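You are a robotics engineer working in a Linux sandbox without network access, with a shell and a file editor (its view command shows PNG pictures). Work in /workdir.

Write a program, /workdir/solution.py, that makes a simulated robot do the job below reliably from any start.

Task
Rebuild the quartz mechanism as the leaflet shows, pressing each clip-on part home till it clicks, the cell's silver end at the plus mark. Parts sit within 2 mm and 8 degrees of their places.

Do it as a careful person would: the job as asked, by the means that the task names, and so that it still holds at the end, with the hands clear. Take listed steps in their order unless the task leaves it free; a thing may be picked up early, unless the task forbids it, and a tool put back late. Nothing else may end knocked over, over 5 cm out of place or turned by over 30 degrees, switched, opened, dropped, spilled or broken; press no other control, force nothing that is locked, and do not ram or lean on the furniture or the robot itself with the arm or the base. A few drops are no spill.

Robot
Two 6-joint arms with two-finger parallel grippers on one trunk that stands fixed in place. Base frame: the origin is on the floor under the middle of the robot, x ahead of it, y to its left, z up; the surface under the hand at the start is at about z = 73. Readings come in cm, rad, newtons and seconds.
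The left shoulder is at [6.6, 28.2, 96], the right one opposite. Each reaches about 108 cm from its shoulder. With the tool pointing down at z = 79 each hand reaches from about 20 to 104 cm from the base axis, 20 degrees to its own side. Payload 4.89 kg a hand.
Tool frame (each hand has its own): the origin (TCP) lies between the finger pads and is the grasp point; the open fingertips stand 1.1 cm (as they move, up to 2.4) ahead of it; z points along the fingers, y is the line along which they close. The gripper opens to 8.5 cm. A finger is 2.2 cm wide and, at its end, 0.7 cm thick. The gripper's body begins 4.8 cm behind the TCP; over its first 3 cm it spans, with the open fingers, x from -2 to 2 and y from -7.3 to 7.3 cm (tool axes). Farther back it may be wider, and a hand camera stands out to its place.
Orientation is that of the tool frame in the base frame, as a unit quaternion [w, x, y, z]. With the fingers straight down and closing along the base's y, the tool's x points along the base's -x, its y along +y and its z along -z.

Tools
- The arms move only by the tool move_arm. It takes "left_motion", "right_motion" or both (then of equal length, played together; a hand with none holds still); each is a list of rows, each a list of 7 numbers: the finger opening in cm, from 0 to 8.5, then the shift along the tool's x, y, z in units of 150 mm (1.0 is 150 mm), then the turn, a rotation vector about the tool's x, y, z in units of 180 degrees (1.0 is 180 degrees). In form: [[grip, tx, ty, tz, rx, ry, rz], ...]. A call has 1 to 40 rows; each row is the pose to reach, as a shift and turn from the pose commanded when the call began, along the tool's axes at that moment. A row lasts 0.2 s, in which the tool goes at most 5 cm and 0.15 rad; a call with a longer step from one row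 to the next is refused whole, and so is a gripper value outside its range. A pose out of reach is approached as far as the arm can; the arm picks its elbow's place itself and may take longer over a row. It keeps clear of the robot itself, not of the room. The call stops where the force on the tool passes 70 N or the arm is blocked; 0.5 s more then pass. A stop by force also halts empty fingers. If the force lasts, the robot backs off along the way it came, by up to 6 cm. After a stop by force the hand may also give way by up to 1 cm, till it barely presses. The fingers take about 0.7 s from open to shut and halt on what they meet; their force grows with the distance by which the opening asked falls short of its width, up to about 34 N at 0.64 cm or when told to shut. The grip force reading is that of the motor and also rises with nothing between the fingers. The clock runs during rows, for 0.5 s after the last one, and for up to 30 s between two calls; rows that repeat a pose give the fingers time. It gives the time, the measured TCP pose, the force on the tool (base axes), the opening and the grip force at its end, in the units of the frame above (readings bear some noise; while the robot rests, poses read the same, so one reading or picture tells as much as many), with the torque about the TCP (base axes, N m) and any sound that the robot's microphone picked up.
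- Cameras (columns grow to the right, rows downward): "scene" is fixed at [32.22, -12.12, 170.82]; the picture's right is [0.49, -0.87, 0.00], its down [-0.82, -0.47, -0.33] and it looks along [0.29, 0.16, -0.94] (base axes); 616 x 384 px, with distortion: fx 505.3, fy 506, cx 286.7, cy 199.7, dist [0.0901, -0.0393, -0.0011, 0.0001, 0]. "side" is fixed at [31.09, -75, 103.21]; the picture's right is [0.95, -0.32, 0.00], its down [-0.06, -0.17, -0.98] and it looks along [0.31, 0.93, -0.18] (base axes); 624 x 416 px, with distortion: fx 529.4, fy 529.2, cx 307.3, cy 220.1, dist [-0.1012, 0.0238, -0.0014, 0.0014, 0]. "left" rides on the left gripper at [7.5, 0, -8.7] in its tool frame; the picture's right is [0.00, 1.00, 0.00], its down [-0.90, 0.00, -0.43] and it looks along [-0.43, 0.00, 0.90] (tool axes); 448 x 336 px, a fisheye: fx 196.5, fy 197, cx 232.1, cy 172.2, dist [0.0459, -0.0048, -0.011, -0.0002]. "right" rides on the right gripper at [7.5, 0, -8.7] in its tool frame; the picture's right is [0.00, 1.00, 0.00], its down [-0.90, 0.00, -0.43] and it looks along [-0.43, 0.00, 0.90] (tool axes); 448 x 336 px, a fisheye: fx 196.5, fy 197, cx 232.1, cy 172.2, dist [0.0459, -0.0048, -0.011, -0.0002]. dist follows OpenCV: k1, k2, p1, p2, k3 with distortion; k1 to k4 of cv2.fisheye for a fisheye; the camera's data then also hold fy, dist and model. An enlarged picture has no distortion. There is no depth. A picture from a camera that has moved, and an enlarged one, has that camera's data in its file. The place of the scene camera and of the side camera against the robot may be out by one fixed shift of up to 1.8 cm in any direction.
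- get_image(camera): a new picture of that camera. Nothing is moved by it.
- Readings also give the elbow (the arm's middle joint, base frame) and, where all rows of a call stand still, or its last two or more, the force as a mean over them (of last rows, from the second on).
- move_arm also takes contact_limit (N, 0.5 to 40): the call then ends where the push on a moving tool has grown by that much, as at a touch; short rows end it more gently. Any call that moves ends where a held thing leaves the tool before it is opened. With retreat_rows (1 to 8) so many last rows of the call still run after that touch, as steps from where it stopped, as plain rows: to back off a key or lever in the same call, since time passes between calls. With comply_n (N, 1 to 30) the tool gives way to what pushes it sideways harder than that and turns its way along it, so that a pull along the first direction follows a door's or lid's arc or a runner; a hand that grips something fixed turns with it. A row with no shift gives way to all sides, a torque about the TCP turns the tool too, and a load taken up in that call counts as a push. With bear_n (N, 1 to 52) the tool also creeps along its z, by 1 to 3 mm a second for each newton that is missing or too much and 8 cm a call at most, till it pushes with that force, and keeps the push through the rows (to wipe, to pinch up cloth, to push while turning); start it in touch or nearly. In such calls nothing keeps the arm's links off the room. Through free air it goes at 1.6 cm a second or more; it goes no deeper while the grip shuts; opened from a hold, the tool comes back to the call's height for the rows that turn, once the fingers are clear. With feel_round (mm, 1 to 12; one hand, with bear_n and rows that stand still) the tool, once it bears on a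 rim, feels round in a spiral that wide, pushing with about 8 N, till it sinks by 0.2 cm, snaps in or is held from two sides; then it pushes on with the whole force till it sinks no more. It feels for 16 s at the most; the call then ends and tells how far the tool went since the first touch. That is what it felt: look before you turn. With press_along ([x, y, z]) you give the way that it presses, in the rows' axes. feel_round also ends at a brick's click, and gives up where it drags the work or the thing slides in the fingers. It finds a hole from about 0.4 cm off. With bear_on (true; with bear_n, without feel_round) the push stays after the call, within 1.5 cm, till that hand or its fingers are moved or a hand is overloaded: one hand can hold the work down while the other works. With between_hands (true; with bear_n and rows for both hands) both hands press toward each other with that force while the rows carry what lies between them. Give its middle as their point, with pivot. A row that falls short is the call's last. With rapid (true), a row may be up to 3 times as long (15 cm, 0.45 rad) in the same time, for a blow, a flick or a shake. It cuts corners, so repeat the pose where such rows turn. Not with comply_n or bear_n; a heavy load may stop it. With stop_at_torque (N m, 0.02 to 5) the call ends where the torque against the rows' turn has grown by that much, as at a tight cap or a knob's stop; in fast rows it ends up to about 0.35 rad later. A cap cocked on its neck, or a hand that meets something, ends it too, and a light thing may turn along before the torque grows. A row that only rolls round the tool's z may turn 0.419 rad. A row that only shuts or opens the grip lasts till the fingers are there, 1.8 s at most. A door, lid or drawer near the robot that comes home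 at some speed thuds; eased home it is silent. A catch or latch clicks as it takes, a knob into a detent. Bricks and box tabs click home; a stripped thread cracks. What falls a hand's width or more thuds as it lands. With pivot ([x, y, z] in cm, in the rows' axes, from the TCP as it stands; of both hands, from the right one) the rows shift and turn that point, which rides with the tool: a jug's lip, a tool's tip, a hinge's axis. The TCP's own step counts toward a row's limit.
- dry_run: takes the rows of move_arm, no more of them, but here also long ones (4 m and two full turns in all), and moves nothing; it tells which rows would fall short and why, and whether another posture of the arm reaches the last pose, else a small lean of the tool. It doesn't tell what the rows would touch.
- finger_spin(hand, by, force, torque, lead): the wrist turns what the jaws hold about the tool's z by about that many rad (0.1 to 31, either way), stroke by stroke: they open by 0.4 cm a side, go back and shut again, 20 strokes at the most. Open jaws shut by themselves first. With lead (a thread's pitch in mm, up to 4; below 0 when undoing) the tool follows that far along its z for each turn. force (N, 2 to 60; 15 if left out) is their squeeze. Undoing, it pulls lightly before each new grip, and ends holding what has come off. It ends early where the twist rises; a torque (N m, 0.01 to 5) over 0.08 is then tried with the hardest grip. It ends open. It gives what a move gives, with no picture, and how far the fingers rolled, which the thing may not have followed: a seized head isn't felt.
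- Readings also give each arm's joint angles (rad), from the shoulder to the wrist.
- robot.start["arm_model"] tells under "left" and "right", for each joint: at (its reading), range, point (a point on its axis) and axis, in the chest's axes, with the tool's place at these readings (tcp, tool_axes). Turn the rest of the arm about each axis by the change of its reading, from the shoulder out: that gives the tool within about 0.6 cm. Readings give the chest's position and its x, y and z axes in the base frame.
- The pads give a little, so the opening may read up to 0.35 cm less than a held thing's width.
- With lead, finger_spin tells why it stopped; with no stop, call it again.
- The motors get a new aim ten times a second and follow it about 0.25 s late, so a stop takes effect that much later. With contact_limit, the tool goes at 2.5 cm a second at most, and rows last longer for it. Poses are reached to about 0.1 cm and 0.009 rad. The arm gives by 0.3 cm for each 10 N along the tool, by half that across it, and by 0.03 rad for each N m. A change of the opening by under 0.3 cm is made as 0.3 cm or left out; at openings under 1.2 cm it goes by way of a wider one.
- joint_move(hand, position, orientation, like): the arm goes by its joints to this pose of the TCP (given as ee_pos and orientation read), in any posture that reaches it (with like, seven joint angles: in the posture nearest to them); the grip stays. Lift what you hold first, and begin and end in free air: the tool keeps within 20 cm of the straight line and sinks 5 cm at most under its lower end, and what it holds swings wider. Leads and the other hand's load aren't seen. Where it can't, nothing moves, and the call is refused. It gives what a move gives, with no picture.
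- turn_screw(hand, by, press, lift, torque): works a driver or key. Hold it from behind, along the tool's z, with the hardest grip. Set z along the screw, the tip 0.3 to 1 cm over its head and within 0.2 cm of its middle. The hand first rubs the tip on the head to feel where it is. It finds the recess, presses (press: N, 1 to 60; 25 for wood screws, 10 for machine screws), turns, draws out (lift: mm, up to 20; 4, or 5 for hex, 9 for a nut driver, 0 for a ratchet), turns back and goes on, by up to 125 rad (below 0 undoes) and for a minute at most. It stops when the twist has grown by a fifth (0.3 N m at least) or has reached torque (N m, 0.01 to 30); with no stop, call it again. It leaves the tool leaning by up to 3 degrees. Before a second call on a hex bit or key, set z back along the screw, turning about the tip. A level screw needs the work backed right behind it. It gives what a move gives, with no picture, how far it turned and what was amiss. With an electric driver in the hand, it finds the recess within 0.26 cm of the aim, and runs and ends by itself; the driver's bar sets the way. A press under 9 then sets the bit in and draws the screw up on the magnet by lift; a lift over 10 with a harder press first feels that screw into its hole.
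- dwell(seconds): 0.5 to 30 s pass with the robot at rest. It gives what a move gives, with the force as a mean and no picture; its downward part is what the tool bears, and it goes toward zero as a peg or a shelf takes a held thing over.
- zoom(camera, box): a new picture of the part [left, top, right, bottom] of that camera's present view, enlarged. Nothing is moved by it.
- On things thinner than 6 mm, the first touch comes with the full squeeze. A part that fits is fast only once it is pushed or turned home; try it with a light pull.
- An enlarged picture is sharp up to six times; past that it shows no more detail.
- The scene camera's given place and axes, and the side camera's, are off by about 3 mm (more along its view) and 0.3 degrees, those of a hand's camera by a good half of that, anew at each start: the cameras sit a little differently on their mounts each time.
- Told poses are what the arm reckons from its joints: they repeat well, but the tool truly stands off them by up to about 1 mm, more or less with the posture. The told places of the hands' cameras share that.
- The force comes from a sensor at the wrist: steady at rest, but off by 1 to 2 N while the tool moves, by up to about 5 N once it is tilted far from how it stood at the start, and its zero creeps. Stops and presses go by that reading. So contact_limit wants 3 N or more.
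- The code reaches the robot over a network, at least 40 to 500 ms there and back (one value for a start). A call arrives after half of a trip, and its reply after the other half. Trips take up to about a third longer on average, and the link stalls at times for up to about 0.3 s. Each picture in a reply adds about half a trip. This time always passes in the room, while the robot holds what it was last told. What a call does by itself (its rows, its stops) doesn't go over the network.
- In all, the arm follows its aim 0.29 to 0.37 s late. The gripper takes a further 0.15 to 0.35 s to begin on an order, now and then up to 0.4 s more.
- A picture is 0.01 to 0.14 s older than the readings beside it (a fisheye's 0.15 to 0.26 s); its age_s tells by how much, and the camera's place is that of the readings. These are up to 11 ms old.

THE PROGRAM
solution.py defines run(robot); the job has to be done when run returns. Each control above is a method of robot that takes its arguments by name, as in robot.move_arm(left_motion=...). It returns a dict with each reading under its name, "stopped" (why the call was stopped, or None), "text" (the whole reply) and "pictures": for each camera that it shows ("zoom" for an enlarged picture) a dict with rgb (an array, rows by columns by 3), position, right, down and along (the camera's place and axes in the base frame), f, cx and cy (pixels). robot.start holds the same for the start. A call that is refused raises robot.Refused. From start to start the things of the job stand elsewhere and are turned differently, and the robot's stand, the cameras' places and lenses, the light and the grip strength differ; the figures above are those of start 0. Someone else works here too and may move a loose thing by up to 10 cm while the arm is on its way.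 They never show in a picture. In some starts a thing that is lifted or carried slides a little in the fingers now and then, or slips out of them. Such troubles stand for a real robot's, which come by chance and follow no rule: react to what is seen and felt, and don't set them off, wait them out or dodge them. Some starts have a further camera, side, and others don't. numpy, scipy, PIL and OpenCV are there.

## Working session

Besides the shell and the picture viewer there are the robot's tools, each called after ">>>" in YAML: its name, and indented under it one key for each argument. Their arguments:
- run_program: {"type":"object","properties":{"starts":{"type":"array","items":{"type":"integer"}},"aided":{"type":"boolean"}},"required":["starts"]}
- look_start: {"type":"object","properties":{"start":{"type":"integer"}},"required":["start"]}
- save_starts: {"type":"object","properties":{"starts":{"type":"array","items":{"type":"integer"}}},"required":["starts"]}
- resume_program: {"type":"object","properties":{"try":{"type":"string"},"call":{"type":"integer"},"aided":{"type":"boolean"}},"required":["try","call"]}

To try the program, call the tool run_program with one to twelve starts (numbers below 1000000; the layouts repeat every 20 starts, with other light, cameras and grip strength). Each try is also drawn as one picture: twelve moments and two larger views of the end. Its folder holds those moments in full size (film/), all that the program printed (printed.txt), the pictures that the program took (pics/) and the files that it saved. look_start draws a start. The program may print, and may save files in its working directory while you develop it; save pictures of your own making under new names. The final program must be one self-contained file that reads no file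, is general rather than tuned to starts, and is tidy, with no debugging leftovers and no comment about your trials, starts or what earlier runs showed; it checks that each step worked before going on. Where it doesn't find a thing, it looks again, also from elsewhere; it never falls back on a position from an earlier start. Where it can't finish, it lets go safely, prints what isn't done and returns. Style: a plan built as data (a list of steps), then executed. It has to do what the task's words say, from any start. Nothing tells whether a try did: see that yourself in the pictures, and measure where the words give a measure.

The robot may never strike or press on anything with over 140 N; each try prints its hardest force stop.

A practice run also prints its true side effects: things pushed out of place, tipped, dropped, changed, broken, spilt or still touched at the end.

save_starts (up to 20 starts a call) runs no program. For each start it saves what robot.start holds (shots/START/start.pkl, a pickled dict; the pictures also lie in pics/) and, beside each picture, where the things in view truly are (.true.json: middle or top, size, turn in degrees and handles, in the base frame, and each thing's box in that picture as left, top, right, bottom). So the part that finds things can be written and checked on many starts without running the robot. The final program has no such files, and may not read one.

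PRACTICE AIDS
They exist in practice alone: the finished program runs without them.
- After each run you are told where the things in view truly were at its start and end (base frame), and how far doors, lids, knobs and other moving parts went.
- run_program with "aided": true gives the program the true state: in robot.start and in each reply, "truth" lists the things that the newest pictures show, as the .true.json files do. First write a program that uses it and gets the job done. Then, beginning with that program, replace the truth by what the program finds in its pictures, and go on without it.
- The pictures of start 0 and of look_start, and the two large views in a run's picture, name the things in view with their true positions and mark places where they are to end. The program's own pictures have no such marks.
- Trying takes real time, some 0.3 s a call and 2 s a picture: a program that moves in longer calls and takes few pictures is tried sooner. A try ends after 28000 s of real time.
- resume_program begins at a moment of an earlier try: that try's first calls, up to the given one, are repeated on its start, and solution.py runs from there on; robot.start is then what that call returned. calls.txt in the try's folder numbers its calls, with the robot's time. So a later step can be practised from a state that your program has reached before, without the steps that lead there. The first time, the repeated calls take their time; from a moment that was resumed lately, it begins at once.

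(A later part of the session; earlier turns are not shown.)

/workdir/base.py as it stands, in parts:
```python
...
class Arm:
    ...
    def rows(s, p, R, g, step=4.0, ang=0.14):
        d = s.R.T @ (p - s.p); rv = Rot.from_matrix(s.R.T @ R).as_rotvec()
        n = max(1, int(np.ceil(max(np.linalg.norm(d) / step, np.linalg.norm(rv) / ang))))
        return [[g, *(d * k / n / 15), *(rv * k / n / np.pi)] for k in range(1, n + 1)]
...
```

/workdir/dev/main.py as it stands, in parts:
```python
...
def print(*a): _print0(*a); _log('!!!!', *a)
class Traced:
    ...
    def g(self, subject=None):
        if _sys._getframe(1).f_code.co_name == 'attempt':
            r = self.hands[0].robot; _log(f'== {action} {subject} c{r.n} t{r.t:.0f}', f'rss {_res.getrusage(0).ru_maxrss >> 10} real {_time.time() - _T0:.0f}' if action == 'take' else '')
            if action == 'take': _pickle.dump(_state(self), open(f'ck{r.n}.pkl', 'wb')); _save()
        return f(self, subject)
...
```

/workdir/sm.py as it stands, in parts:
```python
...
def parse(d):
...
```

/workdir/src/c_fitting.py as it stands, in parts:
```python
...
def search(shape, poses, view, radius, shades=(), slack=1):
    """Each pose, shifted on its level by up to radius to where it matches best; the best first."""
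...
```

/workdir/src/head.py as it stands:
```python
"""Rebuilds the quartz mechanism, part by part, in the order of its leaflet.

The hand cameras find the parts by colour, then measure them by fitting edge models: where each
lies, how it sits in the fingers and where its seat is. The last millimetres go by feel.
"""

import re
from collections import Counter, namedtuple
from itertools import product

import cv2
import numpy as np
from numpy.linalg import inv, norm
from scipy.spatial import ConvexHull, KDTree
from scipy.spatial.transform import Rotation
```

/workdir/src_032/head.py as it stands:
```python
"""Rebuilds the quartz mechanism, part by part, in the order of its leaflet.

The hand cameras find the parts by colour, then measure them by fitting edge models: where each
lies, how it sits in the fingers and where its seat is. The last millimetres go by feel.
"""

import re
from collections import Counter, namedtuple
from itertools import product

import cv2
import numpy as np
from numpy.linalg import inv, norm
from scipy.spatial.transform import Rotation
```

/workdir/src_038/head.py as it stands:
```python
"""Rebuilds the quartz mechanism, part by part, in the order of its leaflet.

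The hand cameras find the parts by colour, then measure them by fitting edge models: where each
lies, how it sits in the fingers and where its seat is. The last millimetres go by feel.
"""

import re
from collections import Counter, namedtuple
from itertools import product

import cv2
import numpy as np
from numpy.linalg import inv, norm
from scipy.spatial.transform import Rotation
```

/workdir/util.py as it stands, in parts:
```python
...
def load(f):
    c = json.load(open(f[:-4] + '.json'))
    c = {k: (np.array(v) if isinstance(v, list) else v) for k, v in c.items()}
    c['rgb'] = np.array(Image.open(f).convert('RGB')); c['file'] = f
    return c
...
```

```bash
cd /workdir && awk '/ c320 /,/ c372 /' runs/041_start0/log.txt | grep -v "^   fit" | cut -c1-190; ls runs/041_start0/pics | awk -F_ '$1>340 && $1<375' | grep png
```

```text
 c320 t791 l n12 g8.50  -> [53.57, -5.13, 82.82] gap 8.53 F [0.66, -0.65, 0.34] 
   LOCATE circuit card pics [317, 319, 321] around [53.5 -5.1 74.2] sup 0.87 share 1.0 at [53.66 -5.25 73.65] tilt 102 TRUE ([53.6, -5.3, 73.7], 102) 18s
   GRASP circuit card merit 2.70 w 0.17 op 2.70 usual True grounded True erects True at [51.55 -5.85 75.43] head 16 pitch -0 roll -0 lay 0.90 0s
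 c322 t814 l n20 g8.50  -> [52.1, -5.65, 83.37] gap 8.53 F [0.7, -0.5, 0.2] 
 c323 t817 l n8 g8.50  -> [51.6, -5.84, 80.6] gap 8.53 F [0.5, -0.5, 0.6] 
 c324 t819 l n1 g2.70  -> [51.6, -5.84, 80.61] gap 2.69 F [0.41, -0.43, 0.68] 
 c325 t822 l n9 g2.70 con4.0 -> [51.61, -5.81, 76.76] gap 2.69 F [0.5, -0.3, 0.5] 
 c326 t824 l n3 g2.70  -> [51.6, -5.81, 76.77] gap 2.69 F [0.45, -0.23, 0.56] 
 c327 t826 l n3 g2.70 con4.0 -> [51.59, -5.85, 75.46] gap 2.69 F [0.5, -0.8, 1.8] 
 c328 t827 l n1 g2.70 con3.0 -> [51.59, -5.85, 75.45] gap 2.69 F [0.9, -0.7, 1.3] stopped in row 1 (left hand): the force on the tool changed by as much as was asked
 c329 t829 l n3 g2.70  -> [51.59, -5.86, 75.46] gap 2.69 F [0.39, -0.58, 0.74] 
 c330 t831 l n2 g0.00  -> [51.58, -5.86, 75.5] gap 1.97 F [0.03, -0.45, 1.34] 
!!!! take (circuit card): the fingers missed the circuit card
== recover circuit card c330 t831 
 c331 t832 l n2 g2.37  -> [51.58, -5.85, 75.47] gap 2.41 F [0.15, -0.44, 2.24] 
 c332 t835 l n7 g2.37  -> [51.57, -5.86, 83.4] gap 2.41 F [0.4, -0.4, 0.5] 
== take circuit card c332 t835 rss 338 real 672
 c333 t840 l n19 g2.37  -> [42.51, 39.58, 102.08] gap 2.41 F [0.2, -0.4, 0.5] 
 c334 t841 l n1 g2.37  -> [42.0, 41.98, 103.12] gap 2.41 F [0.2, -0.5, 0.0] 
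 c335 t845 r n15 g8.50  -> [62.76, -1.85, 109.05] gap 8.53 F [0.54, 0.81, 0.55] 
   PLACES pic 336 [[53.6, -5.1], [60.3, -12.1], [56.2, -1.8]] near [53.8 -5.5 73.9]
 c337 t849 r n11 g8.50  -> [42.07, -42.02, 103.02] gap 8.53 F [0.8, 1.0, 0.2] 
 c338 t854 l n16 g8.50  -> [53.61, -5.13, 82.79] gap 8.53 F [0.7, -0.66, 0.67] 
 c340 t858 l n12 g8.50  -> [53.67, -5.1, 82.75] gap 8.53 F [0.09, -0.47, 0.42] 
 c342 t862 l n12 g8.50  -> [53.66, -5.1, 82.76] gap 8.53 F [0.09, -0.27, 0.66] 
   LOCATE circuit card pics [339, 341, 343] around [53.6 -5.1 74.2] sup 0.69 share 1.0 at [53.63 -5.15 73.67] tilt 96 TRUE ([53.6, -5.2, 73.7], 97) 16s
   GRASP circuit card merit 2.70 w 0.17 op 2.70 usual True grounded True erects True at [51.45 -5.2  75.43] head 1 pitch -0 roll -0 lay 0.90 0s
 c344 t884 l n20 g8.50  -> [52.13, -5.16, 83.46] gap 8.53 F [0.4, -0.1, 0.3] 
 c345 t887 l n10 g8.50  -> [51.41, -5.18, 80.68] gap 8.53 F [0.2, -0.4, 0.3] 
 c346 t889 l n1 g2.70  -> [51.39, -5.17, 80.67] gap 2.72 F [0.1, -0.39, 0.56] 
 c347 t892 l n9 g2.70 con4.0 -> [51.4, -5.18, 76.71] gap 2.72 F [-0.2, -0.4, 0.6] 
 c348 t894 l n3 g2.70  -> [51.4, -5.18, 76.71] gap 2.72 F [-0.12, -0.3, 0.59] 
 c349 t896 l n3 g2.70 con4.0 -> [51.46, -5.16, 75.48] gap 2.72 F [0.1, -0.8, 2.0] 
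 c350 t897 l n1 g2.70 con3.0 -> [51.48, -5.19, 75.44] gap 2.72 F [0.5, -0.5, 1.5] stopped in row 1 (left hand): the force on the tool changed by as much as was asked
 c351 t899 l n3 g2.70  -> [51.47, -5.19, 75.45] gap 2.72 F [0.51, -0.26, 0.99] 
 c352 t901 l n2 g0.00  -> [51.48, -5.17, 75.48] gap 0.17 F [0.34, 0.02, 1.45] 
 c353 t904 l n2 g0.65  -> [51.47, -5.17, 75.49] gap 0.65 F [0.0, -0.04, 3.15] 
 c354 t906 l n6 g0.65  -> [51.48, -5.14, 76.31] gap 0.65 F [0.34, -0.34, -0.11] 
 c355 t908 l n2 g0.00  -> [51.48, -5.14, 76.3] gap 0.17 F [0.39, -0.38, 0.11] 
 c356 t910 l n3 g0.00  -> [51.5, -5.17, 78.86] gap 0.17 F [0.3, -0.2, 0.1] 
== examine circuit card c356 t910 
   HOME [64.815  6.351 77.778]
 c357 t914 l n17 g0.00  -> [51.81, -1.67, 83.36] gap 0.17 F [0.04, -0.43, 0.18] 
   HELD circuit card [ 2.202 -0.003 -3.319] change [ 0.052 -0.003 -0.012] tilt [0.3 0. ] sup 0.39 pic 358
   TRUE [51.6, 0.3, 81.7] 27 inhand [ 1.98  0.2  -1.64] seen [ 2.21 -0.   -2.37]
== line_up circuit card c358 t914 
   HOME [64.814  6.283 77.779]
 c359 t919 l n15 g0.00  -> [64.84, 6.32, 78.77] gap 0.17 F [0.46, -0.45, 0.68] 
   HELD circuit card [ 2.303 -0.003 -2.159] change [ 0.1  -0.    1.16] tilt [-22.    0.1] sup 0.81 pic 360
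   TRUE [64.6, 8.3, 77.2] 28 inhand [ 1.97  0.24 -1.58] seen [ 1.95 -0.   -1.28]
   HOME [64.814  6.283 77.779]
 c361 t924 l n14 g0.00  -> [68.76, 20.34, 83.36] gap 0.17 F [0.22, -0.32, 0.39] 
   HELD circuit card [ 1.976 -0.01  -2.676] change [-0.226 -0.008  0.643] tilt [-11.4   0.1] sup 0.75 pic 362
   TRUE [68.5, 22.3, 81.8] 27 inhand [ 1.96  0.25 -1.56] seen [ 1.79 -0.01 -1.75]
   HOME [64.809  7.094 77.484]
 c363 t929 l n14 g0.00  -> [64.81, 7.12, 78.46] gap 0.17 F [-0.07, -0.4, 0.78] 
   HELD circuit card [ 1.983 -0.008 -2.674] change [0.007 0.003 0.002] tilt [-11.5   0.1] sup 0.62 pic 364
   TRUE [64.6, 8.8, 76.5] 16 inhand [ 2.04  0.2  -1.59] seen [ 1.79 -0.01 -1.74]
   HOME [64.812  7.072 77.501]
 c366 t932 l n3 g0.00  -> [64.82, 7.11, 78.26] gap 0.17 F [-0.05, -0.53, 0.85] 
== insert circuit card c366 t932 
 c367 t935 l n7 g0.00  -> [64.85, 7.05, 77.88] gap 0.17 F [-1.5, 0.1, 7.9] 
 c368 t936 l n1 g0.00  -> [64.82, 7.09, 78.24] gap 0.17 F [0.2, -0.2, 0.5] 
 c369 t939 l n7 g0.00  -> [64.84, 7.05, 77.87] gap 0.17 F [-1.7, 0.3, 7.7] 
 c370 t940 l n1 g0.00  -> [64.83, 7.06, 78.24] gap 0.17 F [-0.1, 0.0, 0.7] 
 c371 t943 l n7 g0.00  -> [64.84, 7.09, 77.9] gap 0.17 F [-0.4, -2.8, 8.1] 
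 c372 t944 l n1 g0.00  -> [64.79, 7.16, 78.16] gap 0.17 F [-0.1, -0.6, 0.1] 
341_zoom.png
344_zoom.png
346_zoom.png
358_zoom.png
361_zoom.png
363_zoom.png
365_zoom.png
```

```bash
cd /workdir && cat > gp.py <<'E'
"""gp.py RUN: grounded pinches and their outcome"""
import sys,glob,re
for d in sorted(glob.glob(f'runs/{sys.argv[1]}*')):
    L=[l for l in open(d+'/log.txt') if not l.startswith('   fit')]
    for i,l in enumerate(L):
        if 'GRASP' in l and 'grounded True' in l:
            m=re.search(r'GRASP (\S+).* w (\S+) op (\S+).* at \[(.*?)\] head (\S+) pitch (\S+) roll (\S+)',l); z0=float(m[4].split()[2]); rows=[]
            for k in range(i+1,min(i+25,len(L))):
                c=re.match(r' c(\d+) t\d+ (\w) n\d+ g(\S+) .*-> \[(.*?)\] gap (\S+) F \[(.*?)\]',L[k])
                if not c: break
                rows.append((c[1],c[2],float(c[3]),float(c[4].split(',')[2])-z0,c[5],float(c[6].split(',')[2])))
                if rows[-1][2]==0: 
                    a,b=rows[-2:]; print(d[-2:],b[0],b[1],m[1][:6],'w',m[2],'op',m[3],'p',m[6],'r',m[7],f'before dz {a[3]:.2f} F {a[5]:.1f} after dz {b[3]:.2f} F {b[5]:.1f} gap',b[4],'MISS' if 'missed' in L[k+1] else ''); break
E
python3 gp.py 041; grep -n -B1 -A3 "^267\b\|^ *267 " runs/041_start4/calls.txt | cut -c1-250 | head; cat runs/036*/printed.txt
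```

```text
t0 57 r stator w 2.42 op 3.32 p -30 r 1 before dz -0.22 F 2.7 after dz -0.32 F 1.5 gap 2.45 
t0 78 r stator w 0.96 op 1.86 p 25 r -0 before dz -0.06 F 4.3 after dz -0.08 F 5.1 gap 0.0 MISS
t0 96 r stator w 0.96 op 1.86 p 25 r 0 before dz -0.09 F 3.5 after dz -0.08 F 5.5 gap 0.95 
t0 143 l rotor w 0.91 op 1.81 p -0 r 6 before dz -0.05 F 4.8 after dz -0.09 F 4.6 gap 0.85 
t0 165 l rotor w 0.56 op 1.46 p 36 r -4 before dz -0.03 F 3.3 after dz -0.08 F 5.0 gap 0.51 
t0 330 l circui w 0.17 op 2.70 p -0 r -0 before dz 0.03 F 0.7 after dz 0.07 F 1.3 gap 1.97 MISS
t0 352 l circui w 0.17 op 2.70 p -0 r -0 before dz 0.02 F 1.0 after dz 0.05 F 1.4 gap 0.17 
t0 463 l circui w 0.17 op 2.70 p -0 r -0 before dz 0.01 F 1.3 after dz 0.62 F 10.7 gap 0.65 MISS
t0 650 l green w 0.56 op 1.46 p -6 r 6 before dz -0.03 F 4.0 after dz -0.11 F 2.1 gap 0.0 MISS
t0 772 l bridge w 1.72 op 2.62 p -0 r -0 before dz -0.01 F 3.3 after dz 0.03 F 5.4 gap 1.39 
t0 794 l bridge w 1.72 op 2.62 p 8 r -5 before dz -0.04 F 3.8 after dz -0.05 F 4.3 gap 1.39 
t0 815 l bridge w 1.72 op 2.62 p -0 r -0 before dz -0.01 F 3.8 after dz 0.04 F 4.9 gap 1.43 
t0 836 l bridge w 1.72 op 2.62 p -0 r -0 before dz 0.00 F 3.1 after dz 0.05 F 5.2 gap 1.36 
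t0 858 l bridge w 1.72 op 2.62 p -9 r -4 before dz -0.05 F 3.1 after dz -0.04 F 5.2 gap 1.39 
t0 880 l bridge w 1.72 op 2.62 p 0 r -0 before dz -0.03 F 3.3 after dz 0.02 F 6.0 gap 1.39 
t0 902 l bridge w 1.72 op 2.62 p -0 r 0 before dz -0.02 F 2.5 after dz 0.02 F 5.7 gap 1.36 
t0 925 l bridge w 1.72 op 2.62 p -9 r -3 before dz -0.04 F 2.5 after dz -0.04 F 5.0 gap 1.36 
t0 946 l bridge w 1.72 op 2.62 p 0 r 0 before dz 0.00 F 3.0 after dz 0.04 F 5.5 gap 1.33 MISS
t0 964 l bridge w 1.72 op 2.62 p -12 r -0 before dz -0.02 F 2.9 after dz 0.03 F 5.6 gap 1.39 
t0 985 l bridge w 1.72 op 2.62 p 12 r -0 before dz -0.02 F 2.7 after dz 0.01 F 5.1 gap 1.29 MISS
t0 1004 l bridge w 1.72 op 2.62 p 12 r -0 before dz -0.03 F 2.9 after dz 0.02 F 5.7 gap 1.39 
t0 1027 l bridge w 1.72 op 2.62 p -12 r 0 before dz -0.03 F 2.4 after dz 0.02 F 4.8 gap 1.43 
t0 1050 l bridge w 1.72 op 2.62 p -12 r -0 before dz -0.04 F 2.5 after dz 0.03 F 4.7 gap 1.33 MISS
t0 1070 l bridge w 1.72 op 2.62 p -0 r -0 before dz -0.01 F 2.3 after dz 0.03 F 5.0 gap 1.22 MISS
t0 1126 l silver w 1.20 op 2.10 p 0 r 0 before dz -0.01 F 2.5 after dz 0.11 F 7.0 gap 0.0 MISS
t0 1145 l silver w 1.20 op 2.10 p 0 r 0 before dz -0.02 F 2.7 after dz 0.10 F 7.2 gap 0.0 MISS
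t0 1166 l silver w 1.20 op 2.10 p -0 r -0 before dz -0.01 F 2.3 after dz 0.13 F 6.4 gap 0.0 MISS
t0 1186 l silver w 1.20 op 2.10 p 12 r -0 before dz -0.01 F 1.9 after dz 0.00 F 4.4 gap 1.19 
t0 1208 r silver w 1.20 op 2.10 p 0 r -0 before dz -0.08 F 3.4 after dz 0.09 F 7.5 gap 0.0 MISS
t0 1226 r silver w 1.20 op 2.10 p 0 r 0 before dz -0.07 F 4.7 after dz 0.07 F 7.5 gap 0.0 MISS
t0 1259 r gold w 1.20 op 2.10 p 1 r -1 before dz -0.07 F 3.5 after dz -0.11 F 6.5 gap 0.0 MISS
t0 1278 r gold w 1.20 op 1.70 p -22 r -1 before dz -0.06 F 5.2 after dz -0.07 F 6.1 gap 1.16 
t0 1299 r gold w 1.20 op 2.10 p 30 r -0 before dz -0.08 F 4.2 after dz -0.07 F 4.7 gap 1.19 
t0 1321 r gold w 1.20 op 2.10 p -42 r 0 before dz -0.09 F 3.7 after dz -0.11 F 6.1 gap 0.0 MISS
t0 1339 r gold w 1.20 op 2.10 p 30 r 0 before dz -0.09 F 3.9 after dz 0.01 F 6.5 gap 0.0 MISS
t0 1431 r hanger w 3.00 op 3.90 p 24 r 0 before dz -0.13 F 3.9 after dz -0.04 F 6.8 gap 2.92 
t0 1454 l hanger w 3.00 op 3.90 p -24 r -0 before dz -0.11 F 4.4 after dz 0.02 F 5.5 gap 2.92 
t0 1478 l hanger w 3.00 op 3.90 p 24 r 0 before dz -0.08 F 2.1 after dz 0.06 F 5.1 gap 2.96 
t0 1502 l hanger w 3.00 op 3.90 p 24 r -0 before dz -0.08 F 3.0 after dz 0.02 F 6.3 gap 2.96 
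t0 1526 l hanger w 3.00 op 3.90 p 24 r 0 before dz -0.07 F 4.1 after dz 0.02 F 5.4 gap 2.92 
t0 1550 l hanger w 3.00 op 3.90 p 24 r -0 before dz -0.08 F 3.2 after dz 0.03 F 7.5 gap 2.96 
t0 1572 l hanger w 3.00 op 3.90 p -24 r 0 before dz -0.11 F 2.3 after dz 0.00 F 6.8 gap 2.96 
t0 1595 l hanger w 3.00 op 3.90 p -24 r 0 before dz -0.07 F 2.4 after dz 0.08 F 6.9 gap 0.0 MISS
t0 1615 l hanger w 3.00 op 3.90 p -24 r -0 before dz -0.10 F 2.5 after dz 0.04 F 6.3 gap 0.0 MISS
t0 1636 l hanger w 3.00 op 3.90 p 24 r 0 before dz -0.12 F 5.1 after dz -0.01 F 7.8 gap 2.96 
t0 1660 l hanger w 3.00 op 3.90 p 24 r 0 before dz -0.07 F 2.4 after dz 0.02 F 5.3 gap 2.96 
t0 1684 l hanger w 3.00 op 3.90 p -24 r 0 before dz -0.10 F 2.3 after dz 0.12 F 7.3 gap 0.0 MISS
t0 1704 l hanger w 3.00 op 3.90 p 24 r -0 before dz -0.09 F 2.9 after dz 0.14 F 7.8 gap 0.0 MISS
t4 57 r stator w 0.96 op 1.86 p -30 r -0 before dz -0.35 F 1.1 after dz -0.35 F 1.1 gap 0.0 MISS
t4 118 r stator w 0.96 op 1.86 p 25 r -0 before dz -0.12 F 4.1 after dz -0.11 F 4.8 gap 0.95 
t4 244 l circui w 3.80 op 4.70 p -7 r -0 before dz -0.22 F 3.0 after dz -0.08 F 7.6 gap 3.81 
t4 267 r circui w 0.17 op 2.70 p -0 r -0 before dz -0.10 F 0.8 after dz 0.51 F 9.4 gap 0.61 MISS
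t4 288 r circui w 0.17 op 2.70 p -0 r -0 before dz -0.09 F 0.6 after dz 0.52 F 9.1 gap 0.61 MISS
t4 309 r circui w 0.17 op 2.70 p -0 r -0 before dz -0.07 F 0.6 after dz 0.51 F 7.1 gap 0.61 MISS
t4 330 r circui w 0.17 op 2.70 p 0 r -0 before dz -0.10 F 0.6 after dz 0.52 F 8.9 gap 0.65 MISS
t4 351 r circui w 0.17 op 2.70 p 0 r -0 before dz -0.09 F 0.7 after dz 0.53 F 8.3 gap 0.61 MISS
t4 1751 r hanger w 3.00 op 3.90 p -24 r 0 before dz -0.08 F 4.0 after dz 0.04 F 7.2 gap 0.0 MISS
t4 1783 r hanger w 3.00 op 3.90 p 24 r 0 before dz -0.20 F 3.8 after dz -0.10 F 4.8 gap 2.92 
t4 1804 r hanger w 3.00 op 3.90 p 24 r 0 before dz -0.18 F 2.0 after dz -0.09 F 4.5 gap 2.96 
t4 1825 r hanger w 3.00 op 3.90 p -24 r 0 before dz -0.20 F 2.9 after dz -0.04 F 7.1 gap 0.0 MISS
t4 1843 r hanger w 3.00 op 3.90 p 24 r 0 before dz -0.19 F 3.7 after dz -0.08 F 5.2 gap 2.96 
t4 1864 r hanger w 3.00 op 3.90 p -24 r 0 before dz -0.18 F 3.6 after dz -0.08 F 6.9 gap 2.96 
t4 1886 r hanger w 3.00 op 3.90 p -24 r -0 before dz -0.18 F 2.0 after dz -0.07 F 4.6 gap 2.96 
t4 1905 r hanger w 3.00 op 3.90 p -24 r -0 before dz -0.20 F 2.6 after dz -0.11 F 4.7 gap 2.92 
266-266 581.1 s move_arm
267:267 582.8 s move_arm
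268-268 585.7 s move_arm
269-269 587.9 s move_arm
270-270 592.3 s move_arm
stator pitch 0 push 8 partial 0 touch at -0.01 F 8.1 11.9 gap 0.0 0.0 ([42.0, -3.7, 73.1], -84.0, 0)
stator pitch 0 push 18 partial 0 touch at -0.06 F 17.8 19.8 gap 0.0 0.0 ([41.9, -3.6, 73.1], -84.0, 0)
stator pitch 0 push 3 partial 1 touch at -0.02 F 2.8 4.4 gap 0.87 0.87 ([41.9, -3.6, 73.1], -84.0, 0)
stator pitch 0 push 10 partial 1 touch at -0.02 F 10.4 12.6 gap 0.81 0.81 ([41.9, -3.6, 73.1], -84.0, 0)
stator pitch -25 push 4 partial 0 touch at -0.02 F 6.1 6.9 gap 0.96 0.96 ([41.9, -3.6, 75.9], -84.0, 0)
stator pitch -25 push 12 partial 0 touch at -0.04 F 14.8 15.0 gap 0.96 0.96 ([41.4, -3.1, 75.6], -117.0, 0)
stator pitch -45 push 4 partial 0 touch at -0.03 F 6.0 6.8 gap 0.99 0.99 ([41.4, -3.1, 75.9], -116.0, 0)
stator pitch -45 push 12 partial 0 touch at 0.0 F 15.8 16.9 gap 0.99 0.99 ([41.4, -3.1, 75.6], -117.0, 1)
stator pitch -45 push 4 partial 1 touch at -0.03 F 6.8 7.3 gap 0.99 0.99 ([41.3, -3.1, 75.9], -118.0, 0)
stator pitch -60 push 4 partial 0 touch at 0.55 F 3.7 1.2 gap 0.0 0.0 ([41.3, -3.1, 73.1], -118.0, 0)
hanger pitch 0 push 8 partial 0 touch at -0.02 F 7.1 11.8 gap 0.0 0.03 ([42.3, 5.9, 73.1], -82.0, 0)
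hanger pitch 0 push 18 partial 0 touch at -0.06 F 16.6 21.8 gap 0.0 0.0 ([42.2, 5.8, 73.1], -81.0, 0)
hanger pitch 0 push 3 partial 1 touch at -0.03 F 2.6 6.0 gap 2.91 2.91 ([42.2, 5.8, 73.1], -81.0, 0)
hanger pitch 0 push 10 partial 1 touch at -0.03 F 9.3 13.1 gap 2.73 2.97 ([42.2, 5.8, 73.1], -81.0, 0)
hanger pitch -25 push 4 partial 0 touch at -0.03 F 5.0 5.9 gap 2.97 2.97 ([42.2, 5.7, 75.9], -81.0, 0)
hanger pitch -25 push 12 partial 0 touch at -0.03 F 13.8 14.6 gap 2.97 2.97 ([42.0, 5.8, 75.6], -81.0, 0)
hanger pitch -45 push 4 partial 0 touch at -0.01 F 3.7 7.1 gap 3.0 3.0 ([41.9, 5.8, 75.9], -81.0, 0)
hanger pitch -45 push 12 partial 0 touch at -0.02 F 14.6 15.9 gap 3.0 3.0 ([41.9, 5.8, 75.5], -81.0, 0)
hanger pitch -45 push 4 partial 1 touch at -0.02 F 4.1 6.5 gap 3.0 2.88 ([41.8, 5.8, 73.1], -81.0, 0)
hanger pitch -60 push 4 partial 0 touch at 0.15 F 2.4 5.0 gap 0.0 0.0 ([41.8, 5.1, 73.1], -83.0, 0)
```

```bash
cd /workdir && awk '/== take silver contact/{n++} n==1' runs/041_start4/log.txt | grep -v "^ c.* n[0-9]* g8.50" | cut -c1-170 | head -30; grep -E "fit[0-9]+ other measure_in_slot" runs/041_start4/log.txt | head -3 | cut -c1-170
```

```text
== take silver contact c628 t1388 rss 316 real 1166
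 c632 t1398 r n11 g3.00  -> [50.79, -22.02, 80.62] gap 3.03 F [0.63, 0.28, 0.2] 
   fit3198 other measure_in_slot pic[633] sup 0.45 at [ 51.249 -22.262  74.   ] yaw -82.6 d [ 0.01 -0.01 -0.  ] r [ 0.  -0.  -1.2]
   fit3199 other measure_in_slot pic[633] sup 0.42 at [ 51.249 -22.263  74.001] yaw -82.6 d [ 0.01 -0.03  0.  ] r [ 0.  -0.  -1.2]
   fit3200 other measure_in_slot pic[633] sup 0.36 at [ 50.965 -22.297  73.996] yaw -82.8 d [ 0.   -0.02 -0.  ] r [-0.  -0.  -1.3]
 c634 t1401 r n6 g3.00  -> [50.79, -22.03, 82.13] gap 3.03 F [0.52, 0.46, 0.39] 
   fit3201 other measure_in_slot pic[635] sup 0.47 at [ 51.232 -22.274  74.   ] yaw -82.6 d [ 0.01  0.01 -0.  ] r [ 0.  -0.  -1.1]
   fit3202 other measure_in_slot pic[635] sup 0.46 at [ 51.232 -22.275  73.999] yaw -82.6 d [ 0.01  0.01 -0.  ] r [ 0.  -0.  -1.2]
   fit3203 other measure_in_slot pic[635] sup 0.48 at [ 51.232 -22.274  73.999] yaw -82.7 d [-0.02  0.01 -0.  ] r [ 0.  -0.  -1.2]
 c636 t1404 r n8 g3.00  -> [42.04, -42.06, 102.96] gap 3.03 F [0.6, 0.7, 0.2] 
   find board 0.88 [ 50.8 -15.2  73. ] -80
   find red cell 0.81 [ 34.5 -16.8  73. ] 50
   LIKELIEST red cell 0.46 [ 34.5 -16.8  73. ]
   find setting wheel 0.77 [38.8 -0.3 73. ] 0
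   LIKELIEST setting wheel 0.62 [38.8 -0.3 73. ]
   find smoky cover 0.74 [39.2 20.8 73. ] 126
   LIKELIEST smoky cover 0.67 [39.2 20.8 73. ]
   LIKELIEST circuit card 0.0 None
 c661 t1438 r n11 g3.00  -> [51.37, -22.29, 80.54] gap 3.03 F [0.85, 0.39, 0.24] 
   fit3219 other measure_in_slot pic[662] sup 0.42 at [ 51.243 -22.262  73.995] yaw -83.8 d [-0.    0.01 -0.  ] r [0.  0.  0.2]
   fit3220 other measure_in_slot pic[662] sup 0.43 at [ 51.243 -22.255  73.997] yaw -82.4 d [-0.01 -0.   -0.  ] r [ 0.  -0.   1.6]
   fit3221 other measure_in_slot pic[662] sup 0.41 at [ 51.243 -22.254  73.997] yaw -82.5 d [-0.02  0.01 -0.  ] r [ 0.  -0.   1.5]
 c663 t1441 r n6 g3.00  -> [51.4, -22.35, 82.08] gap 3.03 F [0.62, 0.28, 0.28] 
   fit3222 other measure_in_slot pic[664] sup 0.46 at [ 51.249 -22.258  74.001] yaw -83.1 d [-0.02  0.    0.  ] r [ 0.  -0.   0.9]
   fit3223 other measure_in_slot pic[664] sup 0.52 at [ 51.251 -22.261  73.998] yaw -83.2 d [-0.  0. -0.] r [0.  0.  0.8]
   fit3224 other measure_in_slot pic[664] sup 0.50 at [ 51.252 -22.266  73.998] yaw -82.7 d [-0.02  0.   -0.  ] r [0.  0.  1.3]
 c665 t1443 r n8 g3.00  -> [41.93, -41.88, 103.01] gap 3.03 F [1.2, 0.5, 0.1] 
   find board 0.87 [ 50.8 -15.2  73. ] -80
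   find red cell 0.81 [ 34.5 -16.8  73. ] 50
   LIKELIEST red cell 0.44 [ 34.5 -16.8  73. ]
   fit930 other measure_in_slot pic[219] sup 0.50 at [ 50.128 -12.411  74.004] yaw -82.9 d [ 0.02 -0.    0.  ] r [-0. -0. -0.]
   fit931 other measure_in_slot pic[219] sup 0.57 at [ 50.128 -12.411  74.004] yaw -82.9 d [ 0.02 -0.02  0.  ] r [ 0. -0. -0.]
   fit932 other measure_in_slot pic[219] sup 0.88 at [ 50.125 -12.411  74.004] yaw -82.9 d [ 0.02 -0.01  0.  ] r [ 0. -0. -0.]
```

```bash
cd /workdir && cat > st1.py <<'E'
import glob,collections,numpy as np
from sm import parse
S=collections.defaultdict(list)
for d in sorted(glob.glob('runs/0[34]*')):
    try: P=parse(d)
    except Exception: continue
    seen=set()
    for p in P:
        if p['sight'] and p['name'] not in seen: S[p['name']].append((max(p['sight'][:3]),d[5:])); seen.add(p['name'])
for k,v in S.items():
    v.sort(); print(k.ljust(15),len(v),'median %.2f'%np.median([a for a,_ in v]),' '.join(f"{a:.2f}({b.replace('_start','/')})" for a,b in v[:6]))
E
python3 st1.py; grep -n "SURE\|SEEN" src_032/*.py src_038/*.py | cut -c1-150
```

```text
stator plate    37 median 0.64 0.51(038/45) 0.53(031/28) 0.54(032/25) 0.55(039/0) 0.56(032/23) 0.56(038/43)
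circuit card    32 median 0.66 0.15(041/0) 0.60(030/11) 0.61(031/35) 0.61(032/11) 0.61(032/17) 0.61(032/25)
bridge plate    28 median 0.94 0.89(032/25) 0.89(039/6) 0.90(038/45) 0.90(039/4) 0.91(039/2) 0.91(041/4)
silver contact  27 median 0.57 0.44(030/11) 0.45(031/21) 0.45(041/4) 0.46(031/22) 0.50(031/20) 0.50(031/27)
gold contact    27 median 0.54 0.46(030/17) 0.47(041/4) 0.48(032/11) 0.49(030/11) 0.49(031/21) 0.49(031/23)
hanger plate    25 median 0.86 0.70(031/33) 0.74(039/6) 0.75(030/12) 0.77(041/4) 0.79(031/27) 0.80(033/23)
copper coil     32 median 0.69 0.36(041/0) 0.57(032/25) 0.59(038/45) 0.60(032/11) 0.60(039/0) 0.61(030/11)
setting wheel   25 median 0.75 0.00(039/1) 0.62(030/12) 0.62(032/12) 0.64(032/26) 0.64(039/6) 0.68(041/0)
red cell        25 median 0.83 0.03(031/29) 0.62(039/6) 0.76(032/26) 0.77(031/30) 0.77(031/33) 0.77(032/12)
smoky cover     26 median 0.79 0.47(030/11) 0.68(031/22) 0.69(038/45) 0.69(039/2) 0.72(031/33) 0.75(030/17)
rotor           30 median 0.83 0.77(031/26) 0.78(031/33) 0.78(032/23) 0.78(039/6) 0.79(031/23) 0.79(033/23)
white gear      28 median 0.93 0.73(034/35) 0.82(032/35) 0.86(033/35) 0.87(032/25) 0.88(039/0) 0.88(039/4)
yellow gear     25 median 0.96 0.50(031/30) 0.88(031/22) 0.92(031/29) 0.93(031/21) 0.93(032/25) 0.93(038/45)
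blue gear       25 median 0.89 0.59(031/30) 0.79(032/28) 0.85(031/21) 0.86(032/11) 0.87(032/25) 0.87(033/23)
green gear      25 median 0.86 0.59(031/30) 0.77(032/25) 0.80(031/21) 0.80(031/26) 0.80(039/6) 0.81(031/33)
red gear        25 median 0.87 0.50(031/30) 0.78(039/6) 0.81(031/33) 0.81(032/25) 0.83(038/45) 0.83(041/4)
src_032/g_seeing.py:3:SEEN, SURE = 0.4, 0.55
src_032/g_seeing.py:140:                if found.support > SURE:
src_032/g_seeing.py:142:        if found.support < SURE:
src_032/g_seeing.py:188:            if found.support > SEEN:
src_032/g_seeing.py:198:        return found.support > SEEN - 0.1 and norm(found.pose[:3, 3] - seat[:3, 3]) < 0.3
src_032/h_work.py:184:        if found.support < SEEN - 0.1:
src_038/g_seeing.py:3:SEEN, SURE = 0.4, 0.55
src_038/g_seeing.py:150:                if found.support > SURE:
src_038/g_seeing.py:152:        if found.support < SURE:
src_038/g_seeing.py:179:            shape, roll, enough = CONTACT_FOOT, 0.03, SEEN
src_038/g_seeing.py:200:            if found.support > SEEN:
src_038/g_seeing.py:210:        return found.support > SEEN - 0.1 and norm(found.pose[:3, 3] - seat[:3, 3]) < 0.3
src_038/h_work.py:200:        if found.support < SEEN - 0.1:
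```

```bash
cd /workdir && cat show.py | head -30; sed -n 1,60p off.py; sed -n 1,50p util.py
```

```text
"""show.py RUN fit ids -> v/a.png overlays"""
import sys
from off import *
def fits_of(run):
    d=sorted(glob.glob(f'/workdir/runs/{run}*'))[0]; V={v.n:v for v in views_of(d.split('/')[-1])}
    sh=lambda n: HOUSING if n=='housing' else SHAPES.get(n)
    return {i:(n,sh(n),P,[V[k] for k in ns],[(sh(a),b) for a,b in shades]) for i,n,P,ns,shades in pickle.load(open(d+'/fits.pkl','rb'))},V
def overlay(v,shape,T,shades=(),scale=2):
    im=cv2.resize((255*(v.rgb/255.)**0.7).astype(np.uint8),None,fx=scale,fy=scale,interpolation=cv2.INTER_CUBIC)
    E=v.outline(shape,T,shades,4) if shape else []
    if len(E):
        uv=np.round((v.trace(E,T)[0]+.5)*scale-.5).astype(int)
        for a in (0,1):
            for b in (0,1): im[uv[:,1]+a,uv[:,0]+b]=(0,255,0)
    return im[::-1,::-1]
if __name__=='__main__':
    ims=[];lab=[];run=None
    for a in sys.argv[1:]:
        if '_' in a: F,V=fits_of(a); run=a; continue
        if a[0]=='p': ims.append(overlay(V[int(a[1:])],None,None))
        else: n,s,P,vs,shades=F[int(a)]; ims.append(overlay(vs[-1],s,P,shades))
        lab.append(run[9:]+':'+a)
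    n=len(ims); cols=n if n<=3 else 2 if n==4 else 3 if n<=9 else 4
    sheet(ims,'a',cols,{1:896,2:700,3:520,4:400}[cols],labels=lab)
"""offline helpers: exec src, load logged views"""
import glob, pickle, numpy as np
from util import *
exec(open('/workdir/src/head.py').read() + ''.join('\n' + open(p).read() for p in sorted(glob.glob('/workdir/src/?_*.py'))))
np.set_printoptions(suppress=True, precision=3, linewidth=170)
def views_of(d):
    d = sorted(glob.glob(f'/workdir/runs/{d}'))[0]
    log = pickle.load(open(d + '/views.pkl', 'rb')); fs = sorted(glob.glob(d + '/pics/*_zoom.png'), key=lambda f: int(f.split('/')[-1].split('_')[0])); out = []
    for l, f in zip(log, fs[-len(log):]):
        v = View(dict(rgb=np.array(Image.open(f).convert('RGB')), f=l['f'], cx=l['c'][0], cy=l['c'][1]), l['camera'], [(finger_shape(l['gap']), l['at'])])
        v.n, v.at, v.gap, v.side = l['n'], l['at'], l['gap'], l['side']; out.append(v)
    return out
_views_of = views_of
def views_of(d):
    out = _views_of(d); d = sorted(glob.glob(f'/workdir/runs/{d}'))[0]; log = {l['n']: l for l in pickle.load(open(d + '/views.pkl', 'rb'))}
    for v in out: v.finger_row = log[v.n].get('row', np.inf)
    return out
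PAL = {"wood": (170,130,80), "smoke": (110,70,30), "white": (255,255,255), "dark": (20,20,20), "yellow": (255,230,0), "blue": (60,110,255), "green": (0,200,0), "red": (255,0,0), "copper": (200,80,0), "gold": (150,150,0), "steel": (150,150,170)}
def plan_image(plan, k=0):
    return sum(plan.layers[k][t][..., None] * np.array(PAL[t]) for t in plan.layers[k])[::-1, ::-1]
import glob, json, numpy as np, cv2
from PIL import Image
def load(f):
    c = json.load(open(f[:-4] + '.json'))
    c = {k: (np.array(v) if isinstance(v, list) else v) for k, v in c.items()}
    c['rgb'] = np.array(Image.open(f).convert('RGB')); c['file'] = f
    return c
def pics(run, pat='zoom'):
    return [load(f) for f in sorted(glob.glob(f'/workdir/runs/{run}*/pics/*{pat}.png'))]
def gam(im, g=0.6):
    return (255 * (im / 255.) ** g).astype(np.uint8)
def sheet(ims, name, cols=3, size=None, rot=False, g=1, labels=None):
    out = []
    size = size or (ims[0].shape[1], ims[0].shape[0])
    if np.isscalar(size): size = (size, size)
    for i, im in enumerate(ims):
        if im.dtype != np.uint8: im = np.clip(im, 0, 255).astype(np.uint8)
        if im.ndim == 2: im = np.dstack([im] * 3)
        if rot: im = im[::-1, ::-1]
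        im = cv2.resize(gam(im, g), size, interpolation=cv2.INTER_CUBIC if size[0] > im.shape[1] else cv2.INTER_AREA).copy()
        cv2.putText(im, str(labels[i] if labels else i), (4, 16), 0, 0.55, (0, 255, 255), 2)
        out.append(im)
    while len(out) % cols: out.append(np.zeros_like(out[0]))
    Image.fromarray(np.vstack([np.hstack(out[i:i + cols]) for i in range(0, len(out), cols)])).save(f'/workdir/v/{name}.png')
def truth(s):
    T = {}
    for f in glob.glob(f'/workdir/shots/{s}/pics/*.true.json'):
        for t in json.load(open(f))['things']: T[t['name']] = t
    return T
```

```bash
cd /workdir && sed -n 135,172p src_038/g_seeing.py; grep -h "stator plate measure pic" runs/038_start45/log.txt runs/031_start28/log.txt | head -14 | cut -c1-160; python3 show.py 041_start4 p633 p635 p662
```

```text
        half = (block or SHAPES[other][0]).outline.max(axis=0)
        return (np.abs(carry(inv(self.where[other]), T[:3, 3])[:2]) < half + margin).all()

    def measure(self, name, view):
        """Measures a part where it waits. Tells whether it is there."""
        shape, before = SHAPES[name], self.where[name]
        if name in SLOTS:
            found = self.measure_in_slot(name, view)
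        else:
            play = [0.3, 0.3, 0.06, 0.002, 0.03 if name == "red cell" else 0.002, 0.1]
            for radius, widest in ((1.0, 8), (2.5, 20)):
                turns = [0] if PARTS[name].teeth is not None else np.radians(range(-widest, widest + 1, 4))
                starts = [P @ pose(yaw=turn) for T in self.rests(name) for P in phases(name, T) for turn in turns]
                found = best_of(fit(shape, start.pose, [view], play)
                                for start in search(shape, starts, view, radius)[:3])
                if found.support > SURE:
                    break
        if found.support < SURE:
            return False
        T = found.pose
        if name == "smoky cover":
            T = max((T, T @ pose(yaw=np.pi)), key=lambda P: hole_contrast(view, P))
        if name in self.board_of:
            board, turn = self.board_of[name], wrap(yaw_of(T) - yaw_of(before)) * (radius_of(name) > 1.8)
            self.set_board(board, pose(*T[:2, 3], 0, turn) @ pose(*-before[:2, 3]) @ self.where[board])
        self.where[name] = T
        return True

    def measure_in_slot(self, name, view):
        """A thin part leans in its slot. Gives the pose in which it would stand upright there."""
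        plate, axis = SHAPES[name][0], np.array([1, 0, 0] if name == "circuit card" else [0, 1, 0])
        starts = [self.where[name] @ pose(yaw=turn) for turn in np.radians([-4, 0, 4])]
        shapes = [[*SLOTS[name], Turned(plate, about((0, 0, 0.33), axis * lean))] for lean in (-0.09, 0, 0.09)]
        return best_of(fit(shape, search(shape, starts, view, 0.9)[0].pose, [view], [0.3, 0.3, 0.04, 0, 0, 0.05])
                       for shape in shapes)

    def measure_held(self, name, hand, held, view):
        """Fits a part in the hand's frame; it may have slid since it was last seen there."""
   fit123 stator plate measure pic[31] sup 0.51 at [ 77.583 -16.211  74.873] yaw -92.8 d [-0.03 -0.04  0.01] r [ 0.  -0.   1.2]
   fit124 stator plate measure pic[31] sup 0.51 at [ 77.581 -16.211  74.874] yaw -92.8 d [-0.01  0.01  0.01] r [ 0.  -0.  -2.8]
   fit125 stator plate measure pic[31] sup 0.24 at [ 77.501 -16.127  74.862] yaw -86.4 d [0.01 0.   0.  ] r [-0.   0.  -0.4]
   fit126 stator plate measure pic[31] sup 0.51 at [ 77.583 -16.211  74.873] yaw -92.8 d [-0.03 -0.04  0.01] r [ 0.  -0.   1.2]
   fit127 stator plate measure pic[31] sup 0.51 at [ 77.581 -16.211  74.874] yaw -92.8 d [-0.01  0.01  0.01] r [ 0.  -0.  -2.8]
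   fit128 stator plate measure pic[31] sup 0.24 at [ 77.501 -16.127  74.862] yaw -86.4 d [0.01 0.   0.  ] r [-0.   0.  -0.4]
   fit129 stator plate measure pic[33] sup 0.59 at [ 77.596 -16.199  74.867] yaw -92.9 d [-0.03 -0.07  0.01] r [0.  0.  1.1]
   fit130 stator plate measure pic[33] sup 0.59 at [ 77.594 -16.199  74.869] yaw -92.8 d [-0.    0.    0.01] r [ 0.   0.  -2.8]
   fit131 stator plate measure pic[33] sup 0.56 at [ 77.609 -16.216  74.864] yaw -93.7 d [-0.06 -0.12  0.  ] r [-0.  -0.   4.3]
   fit48 stator plate measure pic[31] sup 0.52 at [ 67.401 -16.302  74.872] yaw -85.4 d [-0.01 -0.05  0.01] r [ 0.  -0.   0.6]
   fit49 stator plate measure pic[31] sup 0.53 at [ 67.386 -16.274  74.862] yaw -84.4 d [-0.02  0.02  0.  ] r [ 0.   0.  -2.4]
   fit50 stator plate measure pic[31] sup 0.22 at [ 67.511 -16.423  74.865] yaw -89.9 d [-0.    0.03  0.  ] r [-0.  -0.   0.1]
   fit51 stator plate measure pic[31] sup 0.52 at [ 67.401 -16.302  74.872] yaw -85.4 d [-0.01 -0.05  0.01] r [ 0.  -0.   0.6]
   fit52 stator plate measure pic[31] sup 0.53 at [ 67.386 -16.274  74.862] yaw -84.4 d [-0.02  0.02  0.  ] r [ 0.   0.  -2.4]
```

View /workdir/v/a.png

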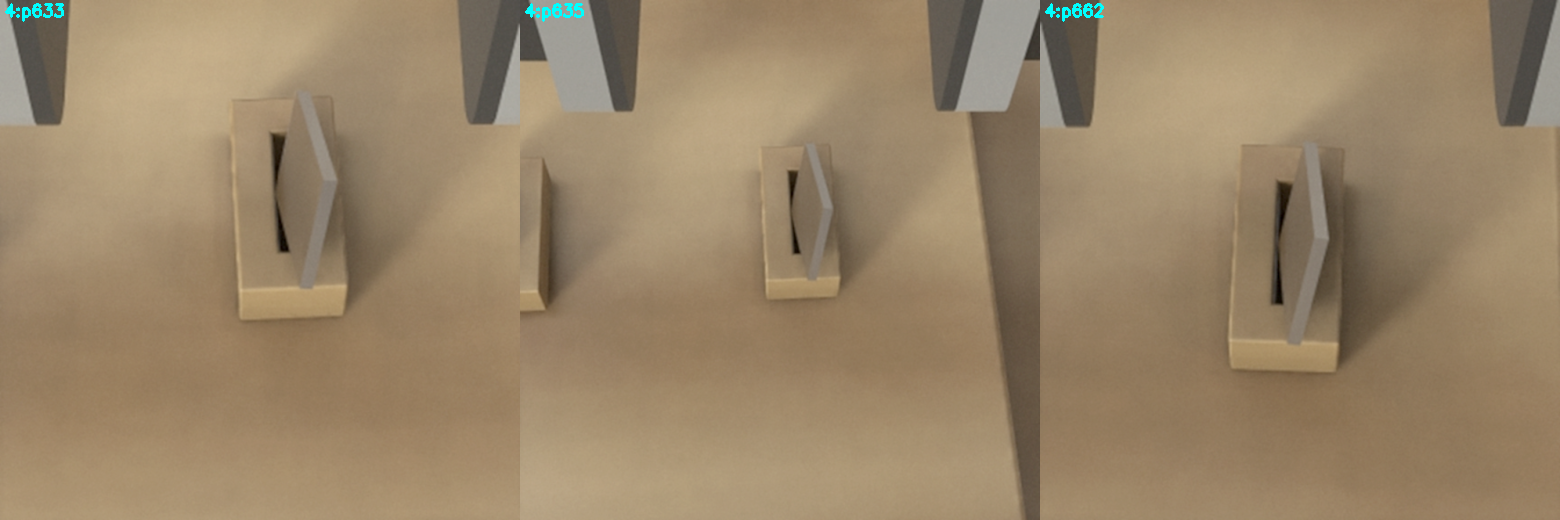

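```bash
cd /workdir && for r in "144 150" "166 171" "1300 1305" "1348 1351"; do set -- $r; awk -v a=$1 -v b=$2 '/^ c[0-9]+ /{n=substr($1,2)+0; if(n>=a&&n<=b)print}' runs/041_start0/log.txt | cut -c1-330; echo; done; python3 - <<'E'
import pickle,numpy as np
s=pickle.load(open('/workdir/shots/0/start.pkl','rb'))
for k,v in s['arm_model']['left'].items(): print(k,v)
E
```

```text
 c144 t377 l n3 g0.00  -> [56.99, 10.63, 77.92] gap 0.85 F [0.7, -0.6, 0.0] 
 c145 t384 l n29 g0.00  -> [52.65, -5.24, 77.81] gap 0.85 F [3.0, -2.6, 0.7] 
 c146 t386 l n6 g0.00 con3.0 -> [52.65, -5.3, 75.24] gap 0.85 F [3.2, -2.6, 1.0] 
 c147 t389 l n2 g2.05  -> [52.65, -5.29, 75.25] gap 2.04 F [3.17, -2.59, 0.9] 
 c148 t390 l n7 g2.05  -> [53.05, -5.72, 75.69] gap 2.04 F [3.0, -2.4, 0.3] 
 c149 t393 l n7 g2.05  -> [52.93, -5.53, 82.54] gap 2.04 F [3.3, -2.9, 0.5] 
 c150 t398 l n19 g8.50  -> [60.38, 5.35, 108.99] gap 8.53 F [0.06, -0.34, 0.39] 

 c166 t443 l n3 g0.00  -> [50.2, -2.57, 78.05] gap 0.51 F [-1.9, 1.4, 0.7] 
 c167 t448 l n18 g0.00  -> [52.98, -5.57, 77.79] gap 0.51 F [2.7, -2.6, 1.2] 
 c168 t450 l n6 g0.00 con3.0 -> [52.95, -5.59, 75.38] gap 0.51 F [3.4, -2.5, 2.0] stopped in row 6 (left hand): the force on the tool changed by as much as was asked
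 c169 t452 l n2 g1.71  -> [52.95, -5.59, 75.38] gap 1.67 F [3.13, -2.63, 0.94] 
 c170 t454 l n7 g1.71  -> [53.08, -5.6, 75.51] gap 1.67 F [2.9, -2.8, 0.6] 
 c171 t456 l n7 g1.71  -> [52.88, -5.44, 82.45] gap 1.67 F [3.4, -2.6, 0.4] 

 c1300 t3670 r n3 g0.00  -> [74.03, -16.88, 77.97] gap 1.19 F [-0.1, 0.2, 1.4] 
 c1301 t3676 r n24 g0.00  -> [79.69, -15.85, 77.8] gap 1.19 F [3.4, 0.3, 1.2] 
 c1302 t3678 r n6 g0.00 con3.0 -> [79.68, -15.85, 75.29] gap 1.19 F [2.8, 0.3, 1.4] 
 c1303 t3680 r n2 g2.39  -> [79.68, -15.85, 75.29] gap 2.41 F [2.95, -0.03, 1.41] 
 c1304 t3683 r n7 g2.39  -> [81.51, -18.13, 77.08] gap 2.41 F [2.9, 0.3, 1.1] 
 c1305 t3685 r n6 g2.39  -> [81.34, -18.26, 83.42] gap 2.41 F [4.3, -0.3, 1.7] 

 c1348 t3851 r n10 g8.50  -> [78.43, -13.74, 82.76] gap 8.53 F [-0.07, 1.08, 1.08] 
 c1350 t3888 r n26 g8.50  -> [83.23, -18.06, 83.32] gap 8.53 F [2.2, 0.6, 1.0] 
 c1351 t3891 r n4 g8.50  -> [83.15, -18.1, 84.36] gap 8.53 F [2.7, 0.8, 0.4] 

at [-0.04468, 0.01955, 0.0, 1.83923, 1.86017, 1.5708, -0.04363]
range [[-2.96706, 2.96706], [-1.65806, 1.95477], [0.0, 0.0], [0.03491, 2.86234], [-1.15192, 4.76475], [-2.96706, 2.96706], [-3.05433, 3.05433]]
point [[6.0, 42.0, 0.0], [6.62, 28.21, 0.0], [6.62, 28.21, 0.0], [6.86, 41.34, 42.49], [44.41, 43.02, 31.36], [44.98, 30.33, 31.36], [54.98, 30.78, 21.37]]
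axis [[0.0, 0.0, -1.0], [-0.0447, 0.999, 0.0], [0.0, 0.0, 0.0], [-0.0447, 0.999, 0.0], [0.0447, -0.999, 0.0], [0.999, 0.0447, 0.0013], [-0.0013, 0.0, 1.0]]
slides [False, False, False, False, False, False, False]
tcp [55.0, 30.78, 7.17]
tool_axes [[-1.0, -0.001, -0.0013], [-0.001, 1.0, 0.0], [0.0013, 0.0, -1.0]]
```

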